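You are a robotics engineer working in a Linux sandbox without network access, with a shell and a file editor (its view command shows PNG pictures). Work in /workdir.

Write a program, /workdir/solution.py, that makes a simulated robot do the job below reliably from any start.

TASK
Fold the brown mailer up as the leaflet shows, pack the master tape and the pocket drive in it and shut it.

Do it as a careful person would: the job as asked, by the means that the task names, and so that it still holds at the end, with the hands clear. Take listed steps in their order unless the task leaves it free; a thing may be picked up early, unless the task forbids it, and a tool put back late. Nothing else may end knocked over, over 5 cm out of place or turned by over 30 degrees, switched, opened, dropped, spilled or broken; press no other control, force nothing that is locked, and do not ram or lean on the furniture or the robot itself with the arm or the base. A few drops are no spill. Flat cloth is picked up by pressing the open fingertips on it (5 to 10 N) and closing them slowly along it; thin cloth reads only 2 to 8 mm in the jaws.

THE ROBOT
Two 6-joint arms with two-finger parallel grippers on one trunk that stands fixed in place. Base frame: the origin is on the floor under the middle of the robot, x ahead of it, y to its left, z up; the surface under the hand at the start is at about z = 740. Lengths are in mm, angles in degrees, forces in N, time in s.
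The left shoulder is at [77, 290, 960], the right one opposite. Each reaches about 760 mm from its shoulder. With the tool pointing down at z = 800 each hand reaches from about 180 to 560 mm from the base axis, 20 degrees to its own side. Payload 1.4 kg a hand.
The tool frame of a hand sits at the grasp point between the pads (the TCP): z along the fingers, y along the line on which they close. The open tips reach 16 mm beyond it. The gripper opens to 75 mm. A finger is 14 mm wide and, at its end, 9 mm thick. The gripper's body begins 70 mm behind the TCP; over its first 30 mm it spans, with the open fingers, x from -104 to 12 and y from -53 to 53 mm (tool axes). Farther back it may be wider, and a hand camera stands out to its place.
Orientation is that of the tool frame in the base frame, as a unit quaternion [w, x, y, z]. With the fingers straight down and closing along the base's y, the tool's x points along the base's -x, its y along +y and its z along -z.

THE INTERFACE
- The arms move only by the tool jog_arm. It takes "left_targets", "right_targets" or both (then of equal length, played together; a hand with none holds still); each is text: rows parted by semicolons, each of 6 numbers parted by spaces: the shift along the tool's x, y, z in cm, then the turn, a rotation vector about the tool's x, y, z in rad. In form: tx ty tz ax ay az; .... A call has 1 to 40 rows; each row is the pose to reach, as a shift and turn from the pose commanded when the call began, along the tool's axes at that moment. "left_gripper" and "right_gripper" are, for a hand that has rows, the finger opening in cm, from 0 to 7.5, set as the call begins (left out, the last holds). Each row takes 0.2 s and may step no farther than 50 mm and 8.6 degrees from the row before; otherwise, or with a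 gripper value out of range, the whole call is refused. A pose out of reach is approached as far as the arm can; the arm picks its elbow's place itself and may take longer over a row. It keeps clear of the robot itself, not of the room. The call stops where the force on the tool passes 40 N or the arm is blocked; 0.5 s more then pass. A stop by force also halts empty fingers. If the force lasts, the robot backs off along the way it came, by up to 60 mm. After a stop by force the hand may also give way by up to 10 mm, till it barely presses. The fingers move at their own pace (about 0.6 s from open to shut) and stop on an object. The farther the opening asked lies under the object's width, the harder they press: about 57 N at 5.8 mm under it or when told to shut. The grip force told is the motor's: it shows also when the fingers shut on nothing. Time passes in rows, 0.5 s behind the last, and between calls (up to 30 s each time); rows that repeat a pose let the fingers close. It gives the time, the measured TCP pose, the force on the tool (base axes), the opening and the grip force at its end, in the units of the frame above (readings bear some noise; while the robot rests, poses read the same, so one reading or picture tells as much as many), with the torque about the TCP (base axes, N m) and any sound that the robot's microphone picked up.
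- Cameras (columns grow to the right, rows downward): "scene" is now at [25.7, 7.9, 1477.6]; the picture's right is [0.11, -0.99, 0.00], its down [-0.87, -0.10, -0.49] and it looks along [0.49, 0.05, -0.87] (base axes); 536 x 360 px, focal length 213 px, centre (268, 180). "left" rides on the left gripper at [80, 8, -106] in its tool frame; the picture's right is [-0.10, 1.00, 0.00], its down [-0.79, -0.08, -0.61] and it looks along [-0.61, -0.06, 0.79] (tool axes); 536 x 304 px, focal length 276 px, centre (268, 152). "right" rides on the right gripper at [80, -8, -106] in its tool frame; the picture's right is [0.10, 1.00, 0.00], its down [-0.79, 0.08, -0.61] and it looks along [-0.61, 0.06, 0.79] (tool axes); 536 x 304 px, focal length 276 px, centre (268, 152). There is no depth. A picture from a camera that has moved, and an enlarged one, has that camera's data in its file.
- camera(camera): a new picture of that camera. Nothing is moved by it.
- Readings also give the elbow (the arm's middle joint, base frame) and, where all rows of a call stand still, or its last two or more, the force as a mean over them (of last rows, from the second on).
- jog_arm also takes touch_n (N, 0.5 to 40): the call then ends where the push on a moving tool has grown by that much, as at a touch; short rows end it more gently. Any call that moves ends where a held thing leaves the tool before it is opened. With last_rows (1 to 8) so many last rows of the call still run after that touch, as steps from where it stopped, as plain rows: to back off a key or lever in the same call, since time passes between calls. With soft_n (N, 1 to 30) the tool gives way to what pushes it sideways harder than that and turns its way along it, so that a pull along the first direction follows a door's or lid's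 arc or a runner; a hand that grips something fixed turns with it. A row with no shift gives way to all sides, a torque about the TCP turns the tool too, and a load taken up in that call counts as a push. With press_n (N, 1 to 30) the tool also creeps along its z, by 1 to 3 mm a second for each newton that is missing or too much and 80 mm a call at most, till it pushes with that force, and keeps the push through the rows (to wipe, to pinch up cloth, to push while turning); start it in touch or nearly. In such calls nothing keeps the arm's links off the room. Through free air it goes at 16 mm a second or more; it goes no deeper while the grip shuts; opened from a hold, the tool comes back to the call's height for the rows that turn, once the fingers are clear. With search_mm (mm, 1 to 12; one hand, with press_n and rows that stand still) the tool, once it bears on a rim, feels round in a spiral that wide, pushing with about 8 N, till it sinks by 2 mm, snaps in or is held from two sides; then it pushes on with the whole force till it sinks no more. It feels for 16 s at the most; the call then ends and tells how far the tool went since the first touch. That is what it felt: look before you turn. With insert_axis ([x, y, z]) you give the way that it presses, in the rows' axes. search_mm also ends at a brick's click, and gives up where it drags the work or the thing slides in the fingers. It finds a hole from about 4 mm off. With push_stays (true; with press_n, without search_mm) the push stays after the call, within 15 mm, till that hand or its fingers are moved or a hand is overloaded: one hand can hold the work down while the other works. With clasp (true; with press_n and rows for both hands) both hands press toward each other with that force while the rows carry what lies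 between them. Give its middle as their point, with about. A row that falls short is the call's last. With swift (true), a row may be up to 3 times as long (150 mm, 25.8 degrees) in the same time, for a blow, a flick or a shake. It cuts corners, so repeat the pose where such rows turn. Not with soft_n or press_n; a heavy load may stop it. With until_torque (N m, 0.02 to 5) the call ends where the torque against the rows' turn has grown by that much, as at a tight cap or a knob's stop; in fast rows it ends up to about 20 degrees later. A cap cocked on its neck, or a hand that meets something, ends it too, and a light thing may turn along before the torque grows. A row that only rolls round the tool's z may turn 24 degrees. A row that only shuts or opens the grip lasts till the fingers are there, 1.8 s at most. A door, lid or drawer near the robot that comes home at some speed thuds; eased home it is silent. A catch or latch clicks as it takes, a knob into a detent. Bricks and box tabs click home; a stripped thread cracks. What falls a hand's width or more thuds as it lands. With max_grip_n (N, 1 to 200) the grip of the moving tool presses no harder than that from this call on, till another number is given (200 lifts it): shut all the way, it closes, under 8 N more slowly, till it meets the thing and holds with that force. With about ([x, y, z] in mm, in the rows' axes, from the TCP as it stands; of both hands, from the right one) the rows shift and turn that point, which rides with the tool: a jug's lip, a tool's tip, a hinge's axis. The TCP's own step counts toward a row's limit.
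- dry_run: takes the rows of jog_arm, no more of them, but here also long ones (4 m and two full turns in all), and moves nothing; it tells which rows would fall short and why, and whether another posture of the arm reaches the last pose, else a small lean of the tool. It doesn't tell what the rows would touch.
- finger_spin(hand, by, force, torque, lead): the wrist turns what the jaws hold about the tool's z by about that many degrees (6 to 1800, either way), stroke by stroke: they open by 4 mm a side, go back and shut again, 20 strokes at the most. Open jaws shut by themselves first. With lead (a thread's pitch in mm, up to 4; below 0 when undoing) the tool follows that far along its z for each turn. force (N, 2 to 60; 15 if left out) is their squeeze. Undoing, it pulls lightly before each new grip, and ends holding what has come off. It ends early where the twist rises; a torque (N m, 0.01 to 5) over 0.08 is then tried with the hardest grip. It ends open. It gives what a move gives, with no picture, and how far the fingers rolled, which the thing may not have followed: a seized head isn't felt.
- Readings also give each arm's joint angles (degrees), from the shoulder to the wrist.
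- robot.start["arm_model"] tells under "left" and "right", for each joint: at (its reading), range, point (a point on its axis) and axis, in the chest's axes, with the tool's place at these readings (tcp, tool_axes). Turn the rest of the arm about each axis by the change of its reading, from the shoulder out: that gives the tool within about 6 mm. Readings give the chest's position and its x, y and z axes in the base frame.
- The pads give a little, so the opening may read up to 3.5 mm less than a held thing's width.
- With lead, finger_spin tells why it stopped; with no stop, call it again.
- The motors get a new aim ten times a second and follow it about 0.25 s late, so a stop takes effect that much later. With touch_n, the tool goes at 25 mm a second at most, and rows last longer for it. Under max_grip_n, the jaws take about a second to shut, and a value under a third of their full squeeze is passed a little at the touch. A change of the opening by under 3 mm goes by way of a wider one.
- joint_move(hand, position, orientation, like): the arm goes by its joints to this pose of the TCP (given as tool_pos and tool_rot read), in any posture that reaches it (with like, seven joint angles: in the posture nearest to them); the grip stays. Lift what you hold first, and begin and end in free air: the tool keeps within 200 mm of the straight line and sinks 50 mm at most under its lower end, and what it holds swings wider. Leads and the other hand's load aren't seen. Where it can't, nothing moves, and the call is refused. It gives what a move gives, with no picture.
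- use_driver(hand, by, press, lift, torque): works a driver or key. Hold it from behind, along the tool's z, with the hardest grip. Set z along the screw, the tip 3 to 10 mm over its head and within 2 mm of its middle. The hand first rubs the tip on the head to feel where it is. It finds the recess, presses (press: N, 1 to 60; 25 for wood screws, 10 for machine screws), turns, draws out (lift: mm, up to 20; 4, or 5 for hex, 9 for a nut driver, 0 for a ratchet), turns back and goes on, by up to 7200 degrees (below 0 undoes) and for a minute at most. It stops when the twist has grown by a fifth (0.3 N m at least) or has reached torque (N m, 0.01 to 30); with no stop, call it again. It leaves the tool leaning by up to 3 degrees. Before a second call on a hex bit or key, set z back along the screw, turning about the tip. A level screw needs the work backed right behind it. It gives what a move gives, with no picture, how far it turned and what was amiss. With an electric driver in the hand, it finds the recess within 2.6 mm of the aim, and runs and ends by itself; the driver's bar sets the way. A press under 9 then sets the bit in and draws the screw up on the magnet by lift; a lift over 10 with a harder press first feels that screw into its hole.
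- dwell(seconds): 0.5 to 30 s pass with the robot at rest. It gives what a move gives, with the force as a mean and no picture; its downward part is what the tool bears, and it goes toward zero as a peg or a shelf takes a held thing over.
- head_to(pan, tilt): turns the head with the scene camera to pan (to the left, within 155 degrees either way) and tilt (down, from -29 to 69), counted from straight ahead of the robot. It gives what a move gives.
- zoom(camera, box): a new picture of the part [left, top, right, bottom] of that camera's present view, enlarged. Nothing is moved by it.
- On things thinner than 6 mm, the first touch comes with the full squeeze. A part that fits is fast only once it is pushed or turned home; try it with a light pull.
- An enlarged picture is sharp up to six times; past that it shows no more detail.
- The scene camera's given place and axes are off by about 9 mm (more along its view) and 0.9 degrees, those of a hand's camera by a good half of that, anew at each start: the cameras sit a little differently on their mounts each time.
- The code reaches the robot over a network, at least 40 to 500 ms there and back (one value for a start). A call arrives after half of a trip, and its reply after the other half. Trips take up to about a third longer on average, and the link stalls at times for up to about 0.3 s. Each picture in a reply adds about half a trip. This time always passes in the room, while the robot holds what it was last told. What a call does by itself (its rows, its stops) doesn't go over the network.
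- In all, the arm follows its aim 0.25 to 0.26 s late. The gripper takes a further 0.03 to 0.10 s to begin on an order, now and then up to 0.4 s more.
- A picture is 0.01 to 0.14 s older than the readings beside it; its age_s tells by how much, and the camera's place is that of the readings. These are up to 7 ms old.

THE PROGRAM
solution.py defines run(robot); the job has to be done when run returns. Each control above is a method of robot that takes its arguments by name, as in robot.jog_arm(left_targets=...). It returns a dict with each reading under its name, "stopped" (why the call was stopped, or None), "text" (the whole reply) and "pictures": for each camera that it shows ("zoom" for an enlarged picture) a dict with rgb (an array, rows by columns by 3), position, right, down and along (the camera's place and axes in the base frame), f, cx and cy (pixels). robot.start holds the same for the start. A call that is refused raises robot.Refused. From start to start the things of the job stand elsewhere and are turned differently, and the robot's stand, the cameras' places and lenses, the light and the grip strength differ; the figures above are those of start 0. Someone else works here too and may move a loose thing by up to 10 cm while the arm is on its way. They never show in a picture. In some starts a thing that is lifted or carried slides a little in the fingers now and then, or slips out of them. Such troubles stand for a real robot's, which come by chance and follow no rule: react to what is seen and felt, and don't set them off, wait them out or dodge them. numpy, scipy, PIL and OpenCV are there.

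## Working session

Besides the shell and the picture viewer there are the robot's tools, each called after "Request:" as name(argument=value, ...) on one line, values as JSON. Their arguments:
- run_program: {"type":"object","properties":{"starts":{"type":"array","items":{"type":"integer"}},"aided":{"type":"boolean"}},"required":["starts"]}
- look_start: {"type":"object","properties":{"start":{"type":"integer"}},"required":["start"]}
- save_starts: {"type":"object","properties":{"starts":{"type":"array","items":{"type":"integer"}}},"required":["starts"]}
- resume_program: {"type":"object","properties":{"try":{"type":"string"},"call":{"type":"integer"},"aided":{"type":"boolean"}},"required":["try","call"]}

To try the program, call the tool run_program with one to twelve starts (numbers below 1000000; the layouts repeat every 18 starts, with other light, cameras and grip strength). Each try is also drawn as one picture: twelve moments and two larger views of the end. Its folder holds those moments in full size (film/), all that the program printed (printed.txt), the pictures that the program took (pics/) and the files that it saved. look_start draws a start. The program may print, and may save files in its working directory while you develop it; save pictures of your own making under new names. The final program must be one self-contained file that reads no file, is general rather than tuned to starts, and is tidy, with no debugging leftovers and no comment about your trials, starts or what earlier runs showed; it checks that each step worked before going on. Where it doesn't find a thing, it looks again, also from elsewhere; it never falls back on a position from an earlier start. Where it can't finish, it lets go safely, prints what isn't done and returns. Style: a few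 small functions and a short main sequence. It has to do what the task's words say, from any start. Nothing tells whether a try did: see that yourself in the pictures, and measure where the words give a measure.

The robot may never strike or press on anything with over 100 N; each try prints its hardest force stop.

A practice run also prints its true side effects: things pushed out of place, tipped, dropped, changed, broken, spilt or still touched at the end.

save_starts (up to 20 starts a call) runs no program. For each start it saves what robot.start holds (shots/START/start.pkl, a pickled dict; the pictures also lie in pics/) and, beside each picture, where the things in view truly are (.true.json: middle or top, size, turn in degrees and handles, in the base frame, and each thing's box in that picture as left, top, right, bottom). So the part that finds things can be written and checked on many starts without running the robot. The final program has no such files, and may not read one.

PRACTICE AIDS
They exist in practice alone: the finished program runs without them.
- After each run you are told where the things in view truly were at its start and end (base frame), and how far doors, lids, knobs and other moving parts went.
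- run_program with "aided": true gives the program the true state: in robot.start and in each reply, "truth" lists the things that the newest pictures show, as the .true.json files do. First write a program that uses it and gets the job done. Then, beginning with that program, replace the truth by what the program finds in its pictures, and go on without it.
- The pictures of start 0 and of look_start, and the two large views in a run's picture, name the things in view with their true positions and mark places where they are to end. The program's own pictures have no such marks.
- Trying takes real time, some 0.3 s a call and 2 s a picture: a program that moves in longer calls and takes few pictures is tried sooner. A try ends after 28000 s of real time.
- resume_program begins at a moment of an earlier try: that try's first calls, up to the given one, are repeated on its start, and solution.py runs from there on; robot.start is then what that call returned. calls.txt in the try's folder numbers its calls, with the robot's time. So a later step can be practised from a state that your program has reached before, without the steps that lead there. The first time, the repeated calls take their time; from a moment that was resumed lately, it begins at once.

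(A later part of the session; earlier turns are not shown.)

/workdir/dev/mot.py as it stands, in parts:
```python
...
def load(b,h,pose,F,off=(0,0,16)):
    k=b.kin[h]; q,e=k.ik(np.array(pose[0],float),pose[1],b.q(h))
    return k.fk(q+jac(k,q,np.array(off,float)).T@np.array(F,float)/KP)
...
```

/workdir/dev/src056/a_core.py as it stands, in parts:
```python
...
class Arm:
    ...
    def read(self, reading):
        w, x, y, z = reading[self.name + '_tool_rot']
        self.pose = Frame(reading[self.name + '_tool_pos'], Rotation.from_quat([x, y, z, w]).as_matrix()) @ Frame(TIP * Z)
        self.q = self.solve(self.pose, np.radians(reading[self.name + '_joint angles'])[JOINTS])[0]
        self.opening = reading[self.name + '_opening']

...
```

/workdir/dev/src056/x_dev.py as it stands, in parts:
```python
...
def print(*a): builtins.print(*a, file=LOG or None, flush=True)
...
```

```bash
cd /workdir; cat > dev/t10.py <<'E'
import sys,glob,re
rows=[]
for run in sys.argv[1:]:
  for d in sorted(glob.glob(f'runs/{run}_start*')):
    L=open(d+'/log.txt').read().split('\n')
    for s in 'rl':
      idx=[i for i,l in enumerate(L) if l.startswith('roll 90 152') and f' {s}wt=' in l]
      if not idx: continue
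      i=idx[0]; l=L[i]
      g=lambda l,k: (re.search(r' %s=(-?[\d.]+)'%k,l) or [0,'nan'])[1]
      looks=[x for x in L[:i] if x.startswith('look')][-1]
      ear=lambda k:(re.search(r' %s=-?\d+\((-?[\d.]+)'%k,looks) or [0,'?'])[1]
      err=re.search(r'err \[(.*?)\]',looks)[1].split()
      pos=re.search(r' [RL] \[(.*?)\]',l)[1].split()
      p70=L[i-1]; pos70=re.search(r' [RL] \[(.*?)\]',p70)
      seq=[]; click=0
      for x in L[i+1:]:
        if x.startswith(('look','backed')): break
        if 'click' in x: seq.append('C')
        if x.startswith(('deep','shut')): seq.append(x[0]+g(x,s+'wt')+'/'+g(x,'bw'))
        if x.startswith('rock'): last=g(x,s+'wt')
      n=sum(x[0]=='s' for x in seq)
      rows.append((float(g(l,s+'wt')),f"{d[5:].replace('start','')[:8]:8s} {s} wt70={g(p70,s+'wt')} y70={pos70[1].split()[1] if pos70 else ''} wt={g(l,s+'wt')} iw={g(l,s+'iw')} fw={g(l,'fw')} bw={g(l,'bw')} l={g(l,'l')} fe={ear(s+'fe')} be={ear(s+'be')} err={err} pos={pos} {' '.join(seq[:4])} n{n} {'OK' if 'C' in seq else 'NO'}"))
rows.sort()
for r in rows: print(r[1].replace("'",""))
E
python3 dev/t10.py 054 055 056 | awk 'NR<=22 || NR%6==0'
```

```text
056_158  r wt70=51.5 y70=-10.5 wt=63.7 iw=94 fw=85 bw=91 l=-2 fe=98 be=85 err=[-8.4, -1.4] pos=[91.1, -15., 24.8] d59.4/91 s63.9/91 s58.6/91 s57.8/91 n4 NO
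055_68   l wt70=53.5 y70=-8.9 wt=82.8 iw=81 fw=85 bw=82 l=6 fe=98 be=83 err=[-7.4, 2.4] pos=[-94., -14.7, 24.5] d78.5/82 s66.9/82 s68.2/82 s68.3/82 n4 NO
054_39   l wt70=53.8 y70=-9.6 wt=85.0 iw=80 fw=90 bw=82 l=6 fe=97 be=84 err=[-0.4, 6.2] pos=[-93.9, -14.7, 25.8] d81.1/82 s68.0/82 C s75.5/82 n2 OK
054_44   l wt70=52.1 y70=-10.8 wt=85.7 iw=76 fw=85 bw=83 l=5 fe=96 be=78 err=[4., -2.6] pos=[-94.2, -12.8, 28.] d81.9/83 s68.9/83 C s76.4/83 n2 OK
056_152  r wt70=58.8 y70=-6.3 wt=87.0 iw=77 fw=85 bw=83 l=5 fe=97 be=80 err=[2.5, -8.4] pos=[93., -13.2, 25.3] d84.3/83 s69.6/89 C n1 OK
055_56   l wt70=58.5 y70=-7.3 wt=90.1 iw=72 fw=86 bw=84 l=5 fe=97 be=86 err=[5.7, 9.9] pos=[-92.2, -13.2, 25.2] d88.1/84 s67.3/84 C s79.2/84 n2 OK
054_41   l wt70=53.5 y70=-9.7 wt=90.2 iw=71 fw=85 bw=84 l=4 fe=97 be=86 err=[-1.3, -1.1] pos=[-93.4, -13.9, 27.8] d88.0/84 s67.6/84 C s78.9/84 n2 OK
056_157  r wt70=61.1 y70=-6.7 wt=90.2 iw=74 fw=85 bw=83 l=5 fe=96 be=83 err=[2.2, -0.2] pos=[93.1, -13.3, 25.] d87.8/83 s67.8/90 C n1 OK
055_57   l wt70=55.2 y70=-8. wt=90.8 iw=72 fw=89 bw=84 l=6 fe=96 be=86 err=[-0.7, 2.8] pos=[-92.2, -11.8, 27.7] d88.5/84 s67.8/84 C s78.9/84 n2 OK
054_52   l wt70=52.9 y70=-7.9 wt=91.1 iw=70 fw=84 bw=84 l=5 fe=97 be=75 err=[6., -0.9] pos=[-91.8, -12.9, 28.7] d89.6/84 s68.7/84 C s79.1/84 n2 OK
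055_68   r wt70=64.9 y70=-5.5 wt=91.7 iw=66 fw=85 bw=84 l=5 fe=96 be=86 err=[-8.7, 4.] pos=[93.2, -12.9, 27.8] d88.3/84 s68.1/84 C s79.1/83 n2 OK
054_38   l wt70=57.1 y70=-8.3 wt=92.1 iw=69 fw=86 bw=84 l=5 fe=97 be=85 err=[1.2, 0.8] pos=[-91.8, -13.4, 27.6] d88.8/84 s67.4/84 C s79.8/84 n2 OK
055_69   l wt70=53.7 y70=-8.4 wt=92.3 iw=70 fw=88 bw=84 l=5 fe=98 be=84 err=[9.1, -2.9] pos=[-92.4, -12.9, 28.6] d90.0/84 s68.2/84 C s78.9/84 n2 OK
054_51   l wt70=52.8 y70=-8.3 wt=92.6 iw=69 fw=89 bw=84 l=5 fe=98 be=84 err=[7.8, -6.8] pos=[-92.9, -13.8, 26.7] d89.8/84 s67.4/84 C s79.1/84 n2 OK
054_52   r wt70=55.4 y70=-8.3 wt=93.3 iw=67 fw=84 bw=88 l=-1 fe=98 be=82 err=[5.4, -2.4] pos=[92.4, -11.8, 27.4] d90.4/88 s68.0/88 C s79.1/88 n2 OK
054_138  l wt70=53.7 y70=-7.9 wt=93.9 iw=68 fw=86 bw=85 l=4 fe=97 be=85 err=[0.3, -1.5] pos=[-91., -13.6, 27.3] d91.6/85 s68.5/85 C s79.0/85 n2 OK
054_43   l wt70=54.8 y70=-8.3 wt=93.9 iw=67 fw=85 bw=84 l=4 fe=94 be=85 err=[0.9, 5.5] pos=[-91.9, -12.8, 28.] d91.8/84 s67.6/84 C s79.7/84 n2 OK
056_153  r wt70=53.5 y70=-9.5 wt=94.6 iw=67 fw=85 bw=85 l=3 fe=98 be=83 err=[-5.1, -2.7] pos=[92.3, -12.2, 28.5] d92.5/85 s67.8/91 C n1 OK
054_49   l wt70=55.4 y70=-11.8 wt=94.9 iw=62 fw=86 bw=85 l=3 fe=98 be=76 err=[2.1, -1.1] pos=[-91.6, -14.2, 28.3] d92.0/85 s68.6/85 C s79.0/85 n2 OK
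056_153  l wt70=54.0 y70=-11.5 wt=94.9 iw=64 fw=85 bw=85 l=4 fe=97 be=74 err=[-4.8, -1.8] pos=[-92.2, -13.3, 28.7] d92.7/85 s68.8/85 C n1 OK
054_41   r wt70=56.6 y70=-7.8 wt=95.0 iw=65 fw=85 bw=86 l=2 fe=97 be=82 err=[-2.4, -1.] pos=[92.7, -11.4, 28.6] d92.7/86 s67.9/86 C s79.3/86 n2 OK
056_157  l wt70=56.6 y70=-10.1 wt=95.4 iw=64 fw=85 bw=87 l=2 fe=97 be=77 err=[1.4, -2.1] pos=[-94.2, -13.2, 26.2] d93.7/87 s68.3/87 C n1 OK
055_60   l wt70=52.4 y70=-7. wt=96.0 iw=64 fw=86 bw=85 l=4 fe=97 be=85 err=[4.8, -3.9] pos=[-91.5, -12.2, 28.4] d94.3/85 s68.0/85 C s79.4/85 n2 OK
056_150  l wt70=58.9 y70=-8.4 wt=96.5 iw=64 fw=85 bw=86 l=4 fe=97 be=84 err=[5.3, -1.1] pos=[-92., -10.6, 29.] d94.5/86 s68.1/86 C n1 OK
054_39   r wt70=53.5 y70=-9.7 wt=97.0 iw=59 fw=86 bw=86 l=2 fe=97 be=76 err=[-2.8, 6.7] pos=[93., -11., 28.2] d94.8/86 s68.3/86 C s80.4/87 n2 OK
056_147  l wt70=55.1 y70=-9.9 wt=97.2 iw=63 fw=90 bw=85 l=4 fe=96 be=84 err=[0.2, 7.6] pos=[-89.3, -13., 28.] d94.1/85 s66.4/85 C n1 OK
055_54   l wt70=91.8 y70=-14.4 wt=97.4 iw=62 fw=88 bw=87 l=3 fe=97 be=85 err=[-5., 4.9] pos=[-91.5, -15., 26.3] d95.1/87 s68.5/87 C s79.5/87 n2 OK
056_149  l wt70=60.2 y70=-6.3 wt=97.6 iw=61 fw=86 bw=87 l=2 fe=97 be=86 err=[-4.4, 2.3] pos=[-91.8, -12.9, 27.2] d96.0/87 s69.0/87 C n1 OK
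055_64   l wt70=53.1 y70=-8.8 wt=97.9 iw=62 fw=86 bw=86 l=2 fe=92 be=84 err=[-4.9, 5.2] pos=[-90.4, -13.9, 26.6] d95.7/86 s68.6/86 C s79.9/86 n2 OK
056_146  l wt70=53.5 y70=-7.7 wt=98.3 iw=61 fw=86 bw=87 l=3 fe=95 be=87 err=[-2.1, 2.9] pos=[-92., -11.6, 28.8] d96.3/87 s68.4/87 C n1 OK
```

View /workdir/runs/056_start158/film.png

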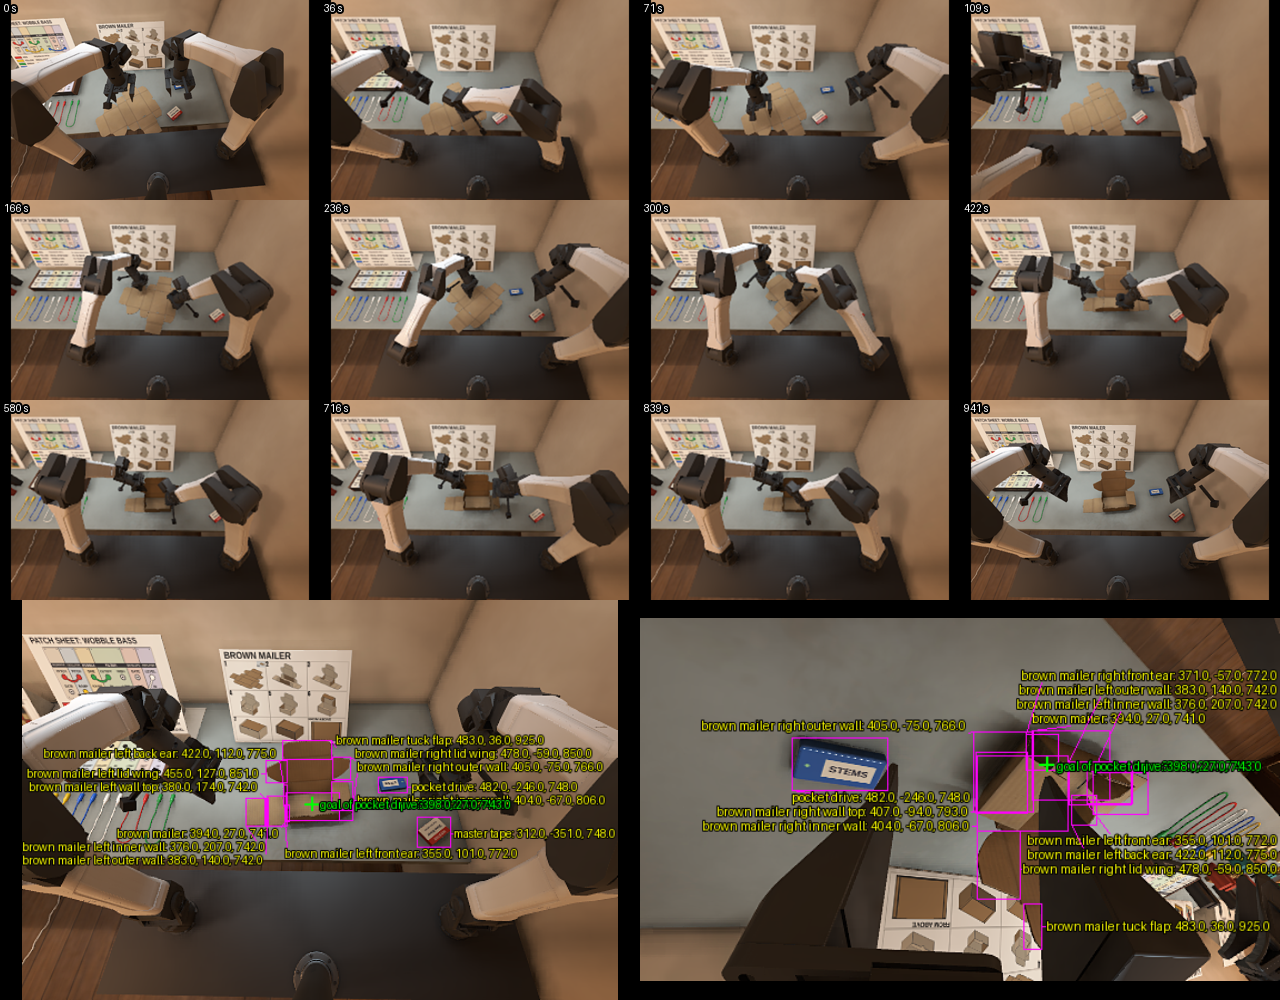

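```bash
cd /workdir; sed -n 1,60p src/b_model.py; python3 - <<'E'
import pickle
d=pickle.load(open('runs/056_start158/look061.pkl','rb'))
for k,v in d[-1].items():
    if 'right' in k or 'wall' in k: print(k,{a:b for a,b in v.items() if a not in('name','box')})
E
```

```text
def flip(points, sx=1, sy=1):
    return [(x * sx, y * sy) for x, y in points]


def whole(half):
    return half + flip(half, -1)[::-1]


def blank():
    """Each panel of the mailer: its parent, a point of its crease, the crease's axis and its flat outline."""
    ear = [(80, 55), (123, 55), (127, 59), (127, 94), (102, 109), (80, 110.4)]
    wing = [(72, 115), (79, 116), (90, 120.5), (99, 126.5), (107, 134), (116, 145), (124, 157), (124, 187.5), (72, 205.5)]
    notch = [(11 * cos(a), 11 * sin(a) - 112.3) for a in (0, 30, 60, 90)]
    panels = {'floor': (None, (0, 0), X, whole([(80, -51.5), (83.3, -51.5), (83.3, 51.5), (80, 51.5)])),
              'front wall': ('floor', (0, -51.5), -X, whole([(80, -51.5), (80, -112.3)] + notch)),
              'back wall': ('floor', (0, 51.5), X, whole([(80, 51.5), (80, 112.3)])),
              'lid': ('back wall', (0, 112.3), X, whole([(72, 112.3), (72, 212.3)])),
              'tuck flap': ('lid', (0, 212.3), X, whole([(67.5, 212.3), (67.5, 251), (65.5, 259), (60, 265), (52, 267)]))}
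    for side, name in NAME.items():
        for part, parent, outline in (
                ('front ear', 'front wall', flip(ear, 1, -1)), ('back ear', 'back wall', ear), ('lid wing', 'lid', wing),
                ('outer wall', 'floor', [(83.3, -51.5), (89, -53), (144.3, -53), (144.3, 53), (89, 53), (83.3, 51.5)]),
                ('wall top', name + ' outer wall', [(144.3, -49), (151.1, -49), (151.1, 49), (144.3, 49)]),
                ('inner wall', name + ' wall top', [(151.1, -49), (209.5, -45.5), (209.5, 45.5), (151.1, 49)])):
            panels[name + ' ' + part] = (parent, (side * outline[0][0], 0), -side * Y, flip(outline, side))
    return panels


PANELS = blank()
SLOTS = [flip([(74, -11), (78.5, -11), (78.5, 11), (74, 11)], side) for side in NAME]
GRID = vec(220, 120)  # the flat blank is drawn in half millimetres from this far left and in front of the origin


def draw_blank():
    labels = np.full((800, 880), -1, np.int16)
    for label, outline in [*enumerate(p[3] for p in PANELS.values()), *((-1, slot) for slot in SLOTS)]:
        cv2.fillPoly(labels, [np.int32((outline + GRID) * 32)], label, shift=4)
    return labels


LABELS = draw_blank()


def panel_at(flat):
    """The number of the panel at each point of the flat blank, or -1."""
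    u, v = np.clip(np.nan_to_num((flat[..., :2] + GRID) * 2 + .5), 0, (879, 799)).astype(int).T
    return LABELS[v, u].T


def along_outline(outline, step):
    """Points along an outline, with their outward normals."""
    outline = np.array(outline, float)
    outline = outline if cv2.contourArea(np.float32(outline), True) > 0 else outline[::-1]
    for a, b in zip(outline, np.roll(outline, -1, axis=0)):
        length = np.linalg.norm(b - a)
        count = round(length / step)
        for i in range(count):
            yield vec(*(a + (b - a) * (i + .5) / count), 0), vec(b[1] - a[1], a[0] - b[0], 0) / length
back wall {'centre': [423.0, 81.0, 741.0], 'moves': 'turns', 'axis': [0.98, -0.2, 0.0], 'pivot': [417.0, 51.0, 742.0], 'now': -0.0, 'shut_open': [90.0, 0.0]}
left outer wall {'centre': [295.0, 23.0, 742.0], 'moves': 'turns', 'axis': [0.2, 0.98, 0.0], 'pivot': [325.0, 17.0, 742.0], 'now': 0.1, 'shut_open': [90.0, 0.0]}
left wall top {'centre': [262.0, 30.0, 742.0], 'moves': 'turns', 'axis': [0.2, 0.98, 0.0], 'pivot': [266.0, 29.0, 742.0], 'now': -0.0, 'shut_open': [90.0, 0.0]}
right back ear {'centre': [523.0, 59.0, 742.0], 'handles': [[539.0, 52.0, 742.0]], 'moves': 'turns', 'axis': [-0.2, -0.98, 0.0], 'pivot': [502.0, 66.0, 741.0], 'now': 0.3, 'shut_open': [90.0, 0.0], 'old': 1}
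front wall {'centre': [391.0, -80.0, 742.0], 'moves': 'turns', 'axis': [-0.98, 0.2, 0.0], 'pivot': [397.0, -50.0, 742.0], 'now': -0.0, 'shut_open': [90.0, 0.0]}
left inner wall {'centre': [230.0, 36.0, 742.0], 'handles': [[208.0, 41.0, 742.0]], 'moves': 'turns', 'axis': [0.2, 0.98, 0.0], 'pivot': [259.0, 30.0, 742.0], 'now': -0.0, 'shut_open': [90.0, 0.0], 'old': 1}
right outer wall {'centre': [519.0, -22.0, 742.0], 'moves': 'turns', 'axis': [-0.2, -0.98, 0.0], 'pivot': [489.0, -16.0, 742.0], 'now': 0.0, 'shut_open': [90.0, 0.0], 'old': 1}
right lid wing {'centre': [532.0, 141.0, 742.0], 'handles': [[555.0, 146.0, 742.0]], 'moves': 'turns', 'axis': [-0.2, -0.98, 0.0], 'pivot': [509.0, 144.0, 741.0], 'now': 0.3, 'shut_open': [90.0, 0.0], 'old': 1}
right wall top {'centre': [495.0, 169.0, 742.0], 'moves': 'turns', 'axis': [0.46, -0.89, 0.0], 'pivot': [491.0, 167.0, 742.0], 'now': -0.0, 'shut_open': [90.0, 0.0], 'old': 1}
right inner wall {'centre': [524.0, 184.0, 742.0], 'handles': [[544.0, 194.0, 742.0]], 'moves': 'turns', 'axis': [0.46, -0.89, 0.0], 'pivot': [498.0, 170.0, 742.0], 'now': -0.0, 'shut_open': [90.0, 0.0], 'old': 1}
right front ear {'centre': [492.0, -99.0, 742.0], 'handles': [[509.0, -99.0, 742.0]], 'moves': 'turns', 'axis': [-0.2, -0.98, 0.0], 'pivot': [469.0, -97.0, 742.0], 'now': 0.8, 'shut_open': [90.0, 0.0]}
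```

```bash
cd /workdir; cat src/a_core.py
```

```text
"""Fold the brown mailer, pack the master tape and the pocket drive, and shut it.

Lengths are in mm, angles in degrees and forces in N. The mailer's frame has its origin on the table
under the middle of its floor, X along its length, Y toward the lid and Z up. A side is +1 (right) or -1.
"""
import re
from contextlib import suppress

import cv2
import numpy as np
from scipy.spatial.transform import Rotation

X, Y, Z = np.eye(3)
NAME = {1: 'right', -1: 'left'}
STIFFNESS = np.array([80, 80, 80, 10, 10, 10.])  # of the joints, N m per rad
FLEX = .055  # a loaded link gives way by this share of its joint's trail, and the readings don't show it
CUBE = np.mgrid[-1:2:2, -1:2:2, -1:2:2].reshape(3, -1).T
JOINTS = [0, 1, 3, 4, 5, 6]  # the third of the seven readings is no real joint
TIP = 16.  # the fingertips lie this far beyond the TCP


class Failed(Exception):
    """A step did not work and can't be put right."""


def vec(*values):
    return np.array(values, float)


def turn(axis, degrees=None):
    """The rotation about an axis, or the one given by a rotation vector in rad."""
    axis = np.asarray(axis, float)
    return cv2.Rodrigues(axis if degrees is None else axis * np.radians(degrees))[0]


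def rotvec(R):
    return Rotation.from_matrix(R).as_rotvec()


def wrap(degrees):
    return (degrees + 180) % 360 - 180


def sin(degrees):
    return np.sin(np.radians(degrees))


def cos(degrees):
    return np.cos(np.radians(degrees))


def hand(side, out=0, near=0, roll=0):
    """A hand pointing down with its camera toward the mailer's front, then rolled (camera outward)
    and leant outward and toward the front."""
    lean = turn(np.radians([near, side * out, 0]))
    return lean @ turn(Z, side * roll) @ np.array([-Y, -X, -Z]).T


class Frame:
    """A place and a rotation."""

    def __init__(self, p=(0, 0, 0), R=np.eye(3)):
        self.p, self.R = np.array(p, float), np.array(R, float)

    def __call__(self, points):
        return np.asarray(points, float) @ self.R.T + self.p

    def __matmul__(self, other):
        return Frame(self(other.p), self.R @ other.R)

    def inverse(self):
        return Frame(-self.R.T @ self.p, self.R.T)

    def toward(self, other, share):
        return Frame(self.p + (other.p - self.p) * share, self.R @ turn(rotvec(self.R.T @ other.R) * share))

    def gap(self, other):
        return np.linalg.norm(self.p - other.p), np.degrees(np.linalg.norm(rotvec(self.R.T @ other.R)))

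    @property
    def yaw(self):
        return np.degrees(np.arctan2(self.R[1, 0], self.R[0, 0]))


class Arm:
    """One arm's kinematics. Its poses are those of the point between the fingertips."""

    def __init__(self, side, reading, model):
        self.side, self.name = side, NAME[side]
        chest = Frame(reading['chest position'], np.array(reading['chest axes']).T)
        self.at = np.radians(model['at'])[JOINTS]
        self.limits = np.radians(np.add(model['range'], (.5, -.5)))[JOINTS].T
        self.limits[0, 2] = np.radians(25)  # a straight elbow might flip over
        self.points = chest(model['point'])[JOINTS]
        axes = (np.array(model['axis']) @ chest.R.T)[JOINTS]
        self.axes = axes / np.linalg.norm(axes, axis=1)[:, None]
        tool = Rotation.from_matrix(np.array(model['tool_axes']).T).as_matrix()
        self.home = chest @ Frame(model['tcp'], tool) @ Frame(TIP * Z)
        self.offset = np.zeros(6)  # from the joints' readings to their true angles
        self.shift = np.zeros(3)  # from where the arm is told to stand to where it does
        self.mount = Frame()  # from where the hand's camera is told to sit to where it does
        self.read(reading)
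        self.settle()

    def read(self, reading):
        w, x, y, z = reading[self.name + '_tool_rot']
        self.pose = Frame(reading[self.name + '_tool_pos'], Rotation.from_quat([x, y, z, w]).as_matrix()) @ Frame(TIP * Z)
        self.q = self.solve(self.pose, np.radians(reading[self.name + '_joint angles'])[JOINTS])[0]
        self.opening = reading[self.name + '_opening']

    def settle(self):
        """Takes the present pose as what the motors were last told."""
        self.sent = self.pose
        self.aim, self.push = self.true_pose(), np.zeros(3)

    def links(self, q):
        """The pose at these joint angles, and a point and the axis of each joint."""
        link, points, axes = Frame(), [], []
        for point, axis, angle in zip(self.points, self.axes, q - self.at):
            points.append(link(point))
            axes.append(link.R @ axis)
            R = turn(axis * angle)
            link = link @ Frame(point - R @ point, R)
        return link @ self.home, np.array(points), np.array(axes)

    def forward(self, q):
        """The pose and the Jacobian at these joint angles."""
        pose, points, axes = self.links(q)
        return pose, np.vstack([np.cross(axes, pose.p - points).T, axes.T])

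    def solve(self, pose, q):
        """The joint angles near q for a pose, and by how much they miss it. At a joint's limit the hand's rotation gives way first."""
        weight = vec(1, 1, 1, 40, 40, 40)
        for _ in range(40):
            now, J = self.forward(q)
            miss, J = weight * np.r_[pose.p - now.p, rotvec(pose.R @ now.R.T)], J * weight[:, None]
            for _ in range(2):
                step = np.linalg.solve(J.T @ J + (4 + 20 * np.linalg.norm(miss)) * np.eye(6), J.T @ miss)
                J = J * ~((q <= self.limits[0]) & (step < 0) | (q >= self.limits[1]) & (step > 0))
            q = np.clip(q + step, *self.limits)
            if np.abs(step).max() < 1e-4:
                break
        return q, np.linalg.norm(miss)

    def loaded(self, pose, push, q):
        """What to tell the soft joints so that they push with a force at a true pose."""
        q, miss = self.solve(Frame(-self.shift) @ pose, q)
        trail = self.forward(q)[1][:3].T @ push / 1000 / STIFFNESS
        return self.links(np.clip(q - self.offset + (1 + FLEX) * trail, *self.limits))[0], q, miss

    def trail(self):
        return self.solve(self.sent, self.q)[0] - self.q

    def force(self):
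        """The force with which the fingertips push, from how far the joints trail."""
        weight = vec(1, 1, 1, 6, 6, 6)
        lever = self.forward(self.q)[1][:3].T * weight[:, None] / 1000
        return np.linalg.lstsq(lever, STIFFNESS * self.trail() * weight, rcond=None)[0]

    def true_pose(self):
        return Frame(self.shift) @ self.links(self.q + self.offset - FLEX * self.trail())[0]

    def fingers(self):
        """Points whose hulls cover the fingers and the palm."""
        pose = self.true_pose()
        corners = (7, -6, 8), (7, 8, 8), (-12, -6, 6), (-12, 8, 6), (16, -6, -75), (16, 32, -75), (-70, -6, -60), (-70, 32, -60)
        return [pose([(x, side * (self.opening / 2 + y), z) for x, y, z in corners]) for side in NAME] \
            + [pose((-45, 0, -88) + CUBE * (60, 75, 12))]

    def parts(self):
        """Points whose hulls cover the whole arm."""
        pose, joints = self.true_pose(), self.links(self.q + self.offset)[1] + self.shift
        rods = [(joints[1], joints[2], 48), (joints[2], joints[3], 40), (joints[3], joints[4], 48),
                (joints[4], pose((-44, 0, -120)), 36), (pose((0, 0, -135)), pose((85, 0, -128)), 18)]
        return self.fingers() + [np.r_[a + CUBE * radius, b + CUBE * radius] for a, b, radius in rods]


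def at(point, R, push=(0, 0, 0)):
    """A waypoint: where the fingertips go, how the hand stands and with what force it pushes."""
    return Frame(point, R), np.array(push, float)


class Hands:
    """Moves both arms along waypoints."""

    def __init__(self, robot):
        self.robot = robot
        self.arm = {side: Arm(side, robot.start, robot.start['arm_model'][name]) for side, name in NAME.items()}
        self.clicks = 0
        self.lost = True  # whether the motors' aim may differ from what they were last told

    def note(self, reply):
        if 'left_tool_pos' in reply:
            for arm in self.arm.values():
                arm.read(reply)
        self.clicks += 'click' in reply['text']
        return reply

    def plan(self, arm, way, frame, speed):
        """Rows (told pose, meant pose, force) through the waypoints."""
        rows, q, last, last_push, told = [], arm.q, arm.aim, arm.push, arm.sent
        for pose, push in way:
            pose, push = frame @ pose, frame.R @ push
            shift, angle = last.gap(pose)
            count = max(shift / (speed / 5), angle / 6.5, np.linalg.norm(push - last_push) / 5, .1)
            for share in np.linspace(0, 1, int(np.ceil(count)) + 1)[1:]:
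                meant, force = last.toward(pose, share), last_push + (push - last_push) * share
                before, (target, q, miss) = q, arm.loaded(meant, force, q)
                self.check(arm, q, miss)
                shift, angle = told.gap(target)
                parts = int(max(shift / 42, angle / 8, np.abs(q - before).max() / .16)) + 1
                rows += [(told.toward(target, (i + 1) / parts), meant, force) for i in range(parts)]
                told = target
            last, last_push = pose, push
        return rows

    def check(self, arm, q, miss):
        if miss > 25:
            raise Failed('a pose is out of reach of the %s hand' % arm.name)

    def move(self, ways, frame=Frame(), speed=100, grip=None):
        """Takes the hands through their waypoints together."""
        rows = {side: self.plan(self.arm[side], way, frame, speed) for side, way in ways.items()}
        count = max(len(r) for r in rows.values())
        rows = {side: [r[i * len(r) // count] for i in range(count)] for side, r in rows.items()}
        first, lack = 0, 0
        while first < count:
            reply = self.jog({side: own[first:first + 40] for side, own in rows.items()}, grip)
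            short = re.search(r'row (\d+):.*short by ([\d.]+) mm', reply['text'])  # such a row is its call's last
            last = min(count, first + (int(short[1]) if short else 40))
            for side, own in rows.items():
                arm = self.arm[side]
                arm.sent, arm.aim, arm.push = own[last - 1]
            if reply['stopped']:
                return self.go_on(reply['stopped'], {side: own[first:] for side, own in rows.items()}, speed)
            first, lack = last, lack + (float(short[2]) + 1 if short else 0)
            self.lost |= lack > 0
            if lack > 20 and first < count:
                raise Failed('a move fell short')

    def jog(self, rows, grip):
        call = {}
        for side, own in rows.items():
            arm = self.arm[side]
            steps = [(arm.sent @ Frame(-TIP * Z)).inverse() @ row[0] @ Frame(-TIP * Z) for row in own]
            call[arm.name + '_targets'] = '; '.join('%.3f %.3f %.3f %.5f %.5f %.5f' % (*s.p / 10, *rotvec(s.R)) for s in steps)
            if grip is not None:
                call[arm.name + '_gripper'] = grip / 10
        return self.note(self.robot.jog_arm(**call))

    def go_on(self, why, rows, speed):
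        """After a stop both arms go slack. A move that stopped only because card slid from the fingers is taken up again."""
        ways = {side: [(arm.aim, arm.push)] for side, arm in self.arm.items()}
        for arm in self.arm.values():
            arm.settle()
        self.lost = True
        row = re.search(r'row (\d+).*left the tool', why)
        if not row:
            raise Failed('a move was stopped')
        self.move({**ways, **{side: [r[1:] for r in own[int(row[1]) - 1:]] for side, own in rows.items()}}, speed=speed)

    def grip(self, side, opening, force=200):
        """Opens or shuts the fingers while the hand stands still, and gives the opening that they come to."""
        reply = self.note(self.robot.jog_arm(**{NAME[side] + '_targets': '0 0 0 0 0 0', NAME[side] + '_gripper': opening / 10}, max_grip_n=force))
        if reply['stopped']:
            self.go_on(reply['stopped'], {}, 100)
        return self.arm[side].opening

    def dwell(self, seconds):
        self.note(self.robot.dwell(seconds=seconds))

    def recover(self):
        """Tells both arms anew where to be, in the base frame. They must be in free air."""
        for arm in self.arm.values() if self.lost else ():
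            tcp = arm.sent @ Frame(-TIP * Z)
            x, y, z, w = Rotation.from_matrix(tcp.R).as_quat().tolist()
            like = np.insert(np.degrees(arm.q), 2, 0).tolist()
            with suppress(self.robot.Refused):
                self.note(self.robot.joint_move(hand=arm.name, position=tcp.p.tolist(), orientation=[w, x, y, z], like=like))
        self.lost = False
```

```bash
cd /workdir; cat src/m_job.py
```

```text
SHOULDER_PLATE = vec(20, 0, 850) + CUBE * (160, 400, 3)
HEAD_POSES = (0, 62), (0, 60), (8, 56), (-8, 66)


class Job:
    """The robot, and what it knows of the mailer."""

    def __init__(self, robot):
        self.robot = robot
        self.hands = Hands(robot)
        self.box = Frame((380, 0, 740), turn(Z, -90))
        self.angle = dict.fromkeys(list(PANELS)[1:], 0.)
        self.items = {}  # the frame under the middle of each item
        self.table = None
        self.gripping = set()  # the hands that grip the mailer
        self.scene = None  # the latest whole picture of the scene camera
        self.scene_mount = Frame()  # from where that camera is told to sit to where it does
        self.views = {side: [] for side in NAME}  # the hands' views of the flat blank

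    def go(self, side, *way, **options):
        return self.hands.move({side: way}, self.box, **options)

    def both(self, ways, **options):
        return self.hands.move(ways, self.box, **options)

    def now(self, side):
        return self.box.inverse() @ self.hands.arm[side].true_pose()

    def scene_picture(self, around=None):
        """A picture of the whole scene, or one enlarged to show these points."""
        if around is None:
            picture = self.scene = Picture(self.hands.note(self.robot.camera(camera='scene'))['pictures']['scene'])
        else:
            pixels, size = self.scene.project(self.scene.camera.inverse()(around)), vec(536, 360)
            half = size * np.clip(((pixels.max(axis=0) - pixels.min(axis=0)) / size).max(), 1 / 6, 1) / 2
            middle = np.clip((pixels.max(axis=0) + pixels.min(axis=0)) / 2, half, size - half)
            reply = self.robot.zoom(camera='scene', box=np.r_[middle - half, middle + half].tolist())
            picture = Picture(self.hands.note(reply)['pictures']['zoom'])
        picture.camera = picture.camera @ self.scene_mount
        picture.block([SHOULDER_PLATE, *self.hands.arm[1].parts(), *self.hands.arm[-1].parts()])
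        return picture

    def hand_picture(self, side):
        arm = self.hands.arm[side]
        picture = Picture(self.hands.note(self.robot.camera(camera=arm.name))['pictures'][arm.name])
        picture.camera = arm.true_pose() @ arm.pose.inverse() @ picture.camera @ arm.mount
        picture.block(arm.fingers() + self.hands.arm[-side].parts())
        return picture

    def panels(self, box=None, angle=None):
        return [(box or self.box) @ frame for frame in panel_frames(angle or self.angle).values()]

    def close_up(self, margin=25, changes=({},)):
        """An enlarged picture of the mailer, wide enough for it with each of these changes of its angles."""
        points = np.concatenate([self.box(corners({**self.angle, **change})) for change in changes])
        return self.scene_picture((points[:, None] + CUBE * (margin, margin, 0)).reshape(-1, 3))


def shifted(box, values):
    """The mailer's frame after a slide and a turn on the table."""
    return box @ Frame((values[0], values[1], 0), turn(Z, values[2]))


def look_for_blank(job):
    """Finds the flat blank anywhere on the table, and gives the close-up of it."""
    job.box = find_blank(job.scene_picture(), job.box.p[2])
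    picture = job.close_up()
    values, edges = fit(picture, lambda v: picture.seen(job.panels(shifted(job.box, v))), np.zeros(3), vec(20, 20, 5), (14, 8, 4, 2))
    job.box = shifted(job.box, values)
    if (edges.weight > .25).mean() < .4:
        raise Failed('the flat mailer is not to be seen')
    return picture


VIEWS = [((40, -20, 130), 15, 0, 0), ((20, 0, 80), 35, 0, 0), ((40, -20, 90), 25, 0, 75), ((70, -60, 90), 0, 25, 30), ((90, -70, 80), 0, -12, -15)]


def view_blank(job, side):
    """Notes where a hand's camera truly is, by its picture of the flat blank."""
    arm, picture = job.hands.arm[side], job.hand_picture(side)
    frames = picture.seen(job.panels())
    try:
        values = vec(0, 0, 0, *aim_camera(picture, frames))
        values, edges = fit(picture, lambda v: [nudge(v) @ f for f in frames], values, vec(15, 15, 15, 5, 5, 5), (20, 14, 10, 6, 3, 2))
    except Failed:
        return
    told = arm.true_pose().inverse() @ picture.camera @ arm.mount.inverse()
    found = (edges.weight > .25)
    say('view', side, len(found), found.mean().round(2), values)
    if found.sum() > 70 and found.mean() > .55:
        job.views[side].append((picture, arm.q - FLEX * arm.trail(), told, job.box.inverse() @ picture.camera @ nudge(values).inverse()))


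def calibrate(job):
    """Finds the errors of both arms' joints and of all three cameras' mounts from the views of the blank."""
    apex = vec(4.7, 39.9, 0) * [(1, 1, 1), (1, -1, 1)]
    tips = {}
    for side, views in job.views.items():
        if len(views) < 3:
            raise Failed('the %s hand does not see the mailer' % NAME[side])
        picture, _, told, _ = views[0]
        tips[side] = find_fingertips([view[0] for view in views], picture.project(told.inverse()(apex)))

    def misses(values):
        box, rows = shifted(Frame(values[3] * Z) @ job.box, values), []
        for side, own in zip(NAME, values[4:].reshape(2, -1)):
            offset, mount, shift = np.split(own, (6, 12))
            for picture, q, told, seen in job.views[side]:
                hand_by_eye = box @ seen @ (told @ nudge(mount)).inverse()
                gap = (Frame(shift) @ job.hands.arm[side].links(q + np.radians(offset))[0]).inverse() @ hand_by_eye
                rows += [gap.p, 3 * np.degrees(rotvec(gap.R))]
            rows += list(2 * (picture.project((told @ nudge(mount)).inverse()(apex)) - tips[side]))
        return np.concatenate(rows)

    values, spread = np.zeros(34), np.r_[15, 15, 1.5, 2, [.6, .5, .6, 3, 2, 2, 4, 4, 6, .35, .35, .35, 12, 12, 5] * 2]
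    for tolerance in (30, 8, 3):
        values = adjust(misses, values, spread, tolerance, .6)
    say('calibrated', values, 'rms', np.sqrt(np.mean(misses(values) ** 2)).round(2))
    for side, own in zip(NAME, values[4:].reshape(2, -1)):
        arm = job.hands.arm[side]
        arm.offset, arm.mount, arm.shift = np.radians(own[:6]), nudge(own[6:12]), own[12:]
        arm.aim = arm.true_pose()
    return shifted(Frame(values[3] * Z) @ job.box, values)


def learn_errors(job):
    """Shows the flat blank to both hands' cameras, and sets the arms and the scene camera right by it."""
    before = job.box
    stand = Frame(np.clip(job.box(MIDDLE), (320, -60, 0), (400, 110, 2000)), turn(Z, -90))
    job.views = {side: [] for side in NAME}
    for side in NAME:
        for point, *stance in VIEWS:
            job.hands.move({side: [at(vec(*point) * (side, 1, 1), hand(side, *stance))] * 3}, stand, speed=200, grip=75)
            view_blank(job, side)
        make_way(job, side)
    make_way(job, *NAME, high=True)
    picture = look_for_blank(job)
    if before.gap(job.box)[0] > 3:
        raise Failed('the flat mailer does not lie still')
    frames, true_box = picture.seen(job.panels()), calibrate(job)
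    edges = Edges(picture, frames)
    edges.match(frames, 2)
    job.box = true_box
    frames = picture.seen(job.panels())
    values = np.zeros(6)
    for tolerance in (30, 5, 1):
        values = adjust(lambda v: edges.misses([nudge(v) @ f for f in frames]), values, vec(7, 7, 10, .7, .7, .7), tolerance)
    job.scene_mount = job.scene_mount @ nudge(values).inverse()
    say('scene', values)


def round_lid(job, side, goal):
    """The way to a pose: over the top, if the lid stands in between."""
    now = job.now(side)
    between = job.angle['back wall'] > 30 and min(now.p[1], goal.p[1]) < 0 and max(now.p[1], goal.p[1]) > 90 and min(now.p[2], goal.p[2]) < 240
    return [at((*pose.p[:2], 245), pose.R) for pose in (now, goal) if between] + [at(goal.p, goal.R)]


def make_way(job, *sides, high=False):
    """Takes hands out of the scene camera's sight of the mailer, or high up, of the whole table."""
    stand = job.box.inverse() @ Frame((380, 0, job.box.p[2]), turn(Z, -90))
    goals = {side: Frame((side * 275, -30, 330), hand(side, 0, 50, 15)) if high else Frame((side * 270, -70, 190), hand(side, 20, 0, 30)) for side in sides}
    job.both({side: round_lid(job, side, stand @ goal) for side, goal in goals.items()}, speed=220)
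    job.hands.recover()


def survey(job):
    """Finds the blank, learns the errors of the arms and cameras, and maps the table."""
    for pan, tilt in HEAD_POSES:
        job.hands.note(job.robot.head_to(pan=pan, tilt=tilt))
        try:
            make_way(job, *NAME, high=True)
            look_for_blank(job)
            make_way(job, *NAME)
            learn_errors(job)
            job.table = Table(job.scene_picture(), job.box)
            return
        except Failed as failure:
            report(job, 'FAILED %s' % failure)
            trouble = failure
    raise trouble


def family(names):
    """The numbers of these panels and of all that hang on them."""
    names = set(names)
    for name, panel in PANELS.items():
        if panel[0] in names:
            names.add(name)
    return [i for i, name in enumerate(PANELS) if name in names]


def search_place(job, picture, unsure, reach):
    """Slides and turns the model on the table till the panels whose angles are known lie on the picture."""
    slides = np.mgrid[-reach:reach + 1:4, -reach:reach + 1:4].reshape(2, -1).T
    best = (-1,)
    for yaw in np.arange(-(reach // 8), reach // 8 + 1) * 3:
        frames = [picture.seen(job.panels(shifted(job.box, (*slide, yaw)))) for slide in ((0, 0), (1, 0), (0, 1))]
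        edges = Edges(picture, frames[0])
        edges.keep(~np.isin(edges.panel, family(unsure)))
        drift = np.stack([edges.pixels(f) - edges.pixels(frames[0]) for f in frames[1:]], axis=1)
        score = edges.score(frames[0], slides @ drift, 2.5).sum(axis=0)
        best = max(best, (score.max(), *slides[score.argmax()], yaw))
    job.box = shifted(job.box, best[1:])


def search_angle(job, picture, name, angles, unsure):
    """Tries the angles for one crease and keeps the one that suits the picture best."""
    names = name, name.replace('wall top', 'inner wall')  # the creases on both sides of a wall's narrow top bend together

    def merit(angle):
        frames = picture.seen(job.panels(angle={**job.angle, **dict.fromkeys(names, angle)}))
        edges = Edges(picture, frames)
        edges.keep(~np.isin(edges.panel, family(unsure)))
        return (edges.score(frames, np.linspace(-2, 2, 3)[:, None] * edges.normal[:, None], 1.2).max(axis=1) - .5).sum()
    job.angle.update(dict.fromkeys(names, max(angles, key=merit)))


def look(job, unsure=None):
    """Measures the mailer's place and all its angles. Unsure gives a range for those that may have changed much."""
    unsure, known, results = unsure or {}, (job.box, job.angle), []
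    for reach in 24, 112:
        picture = job.close_up(reach + 20, [{name: ends[i] for name, ends in unsure.items()} for i in (0, 1)])
        job.angle = dict(job.angle)
        try:
            results.append((measure(job, picture, unsure, reach), job.box, job.angle))
            job.fit = results[-1][0]; looked(job, picture)
        finally:
            job.box, job.angle = known
        if results[-1][0] > .7:
            break
    share, box, angle = max(results, key=lambda result: result[0])
    if share < .55:
        raise Failed('the mailer is not to be made out')
    job.box, job.angle = box, angle


def look_well(job, unsure=None):
    """Looks at the mailer; if need be again, with the hands high up and the head turned."""
    for pan, tilt in HEAD_POSES[1:]:
        with suppress(Failed):
            return look(job, unsure)
        make_way(job, *NAME, high=True)
        job.hands.note(job.robot.head_to(pan=pan, tilt=tilt))
        job.scene_picture()
    look(job, unsure)


def measure(job, picture, unsure, reach):
    """Fits the model to a picture, and gives the share of its edges that are found."""
    search_place(job, picture, unsure, reach)
    for i, (name, (low, high)) in enumerate(unsure.items()):
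        search_angle(job, picture, name, np.arange(low, high + 1, 2 if name == 'back wall' else 4), list(unsure)[i + 1:])
    names, start = list(job.angle), vec(*job.angle.values())

    def frames_for(values):
        return picture.seen(job.panels(shifted(job.box, values), dict(zip(names, start + values[3:]))))
    spread = np.r_[4, 4, 2, np.where(np.abs(start) > 3, 5., 1.5)]
    values, edges = fit(picture, frames_for, np.zeros(len(spread)), spread, (8, 5, 3))
    job.box, job.angle = shifted(job.box, values), dict(zip(names, start + values[3:]))
    return (edges.weight > .25).mean()
```

```bash
cd /workdir; grep -iE 'wall top|inner wall' runs/056_start152/printed.txt | cut -c1-400 | head; ls runs/056_start152 | grep -v -E 'look|item'; python3 - <<'E'
import glob,pickle,re
for run in ('047','049','050','053','054','055','056'):
    out=[]
    for d in sorted(glob.glob(f'runs/{run}_start*')):
        fs=sorted(glob.glob(d+'/look*.pkl'))
        seq=[]
        for f in fs:
            T=pickle.load(open(f,'rb'))[-1]
            v=tuple(round(T[k]['now']) if k in T and 'now' in T[k] else None for k in('right wall top','left wall top'))
            if v[0] and v[0]>60 and (not seq or seq[-1]!=v): seq.append(v)
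        out.append(d.split('start')[1]+':'+'>'.join('%s/%s'%v for v in seq[-4:]))
    print(run,' '.join(out))
E
```

```text
calls.txt
film
film.png
log.txt
marks.pkl
pics
printed.txt
replies.txt
scene034.pkl
solution.py
table.pkl
047 102:81/0>80/0 12:81/0>81/5>81/80 30:81/0>81/5>81/79 48:80/0>80/80>80/81>81/81 66:80/0>80/6>80/80 84:80/0>80/3>80/81>80/82
049 0:80/0>80/80>80/79>79/79 1:80/0>80/80 15:80/0>80/81 16:80/0>80/2>80/40>80/20 3:80/0>80/82 8:79/0>79/10>79/79
050 10:79/0>79/78>80/78 11:80/0>80/80>80/81>81/81 13:80/0>80/79>80/78 14:80/0>80/79 17: 2:78/1>78/0>78/78>79/78 3:79/0>80/79 4:79/0>79/79>78/79 5:79/0>80/79>80/78 6: 7:79/0>79/78>79/77>80/76 9:80/0>80/80
053 120:79/0>80/79>80/80>81/80 18:80/0>80/79>81/79 19:80/0>80/79>80/78 21:80/0>80/80 22:79/0>79/79 24:80/0>80/80 26:79/0>78/76>78/75>78/79 28:79/79>80/79>79/79>79/78 32:79/0>79/76>79/75 33: 34: 35:79/0>79/81>80/81
054 138:80/0>80/79 37:81/0>81/80 38:81/0>81/80>81/79 39:80/0>80/76>80/75>80/74 41:79/0>79/79>79/78 43:79/0>79/80>79/79 44:78/0>78/76>79/76 45:80/0>80/79>80/80 47:80/1>80/0>80/80>81/80 49:80/0>80/79 51:80/0>80/79 52:80/0>80/79>79/79>79/78
055 54:80/33>80/80>81/80>81/81 55:79/0>79/80>80/80 56:80/0>80/79>81/79>81/78 57:81/0>81/79>81/78 58:80/0>80/80 60:80/0>80/79>80/80>81/80 64:80/0>80/80 68:79/0>79/44 69:79/79>80/79>80/78>81/78 71:80/0>80/81>81/81>81/82 75:80/0>80/80>80/81 87:80/0>80/79>80/80>80/81
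056 144:80/0>80/77>80/78>80/79 145:80/0>80/80>80/81>81/81 146:80/0>80/80>81/80 147:80/0>80/80 149:79/0>80/79>80/80 150:81/0>81/80 151:80/0>80/80 152:76/0>76/4>76/80>76/81 153:79/0>79/80 157:79/0>79/80>78/80 158: 159:80/0>80/80>81/81
```

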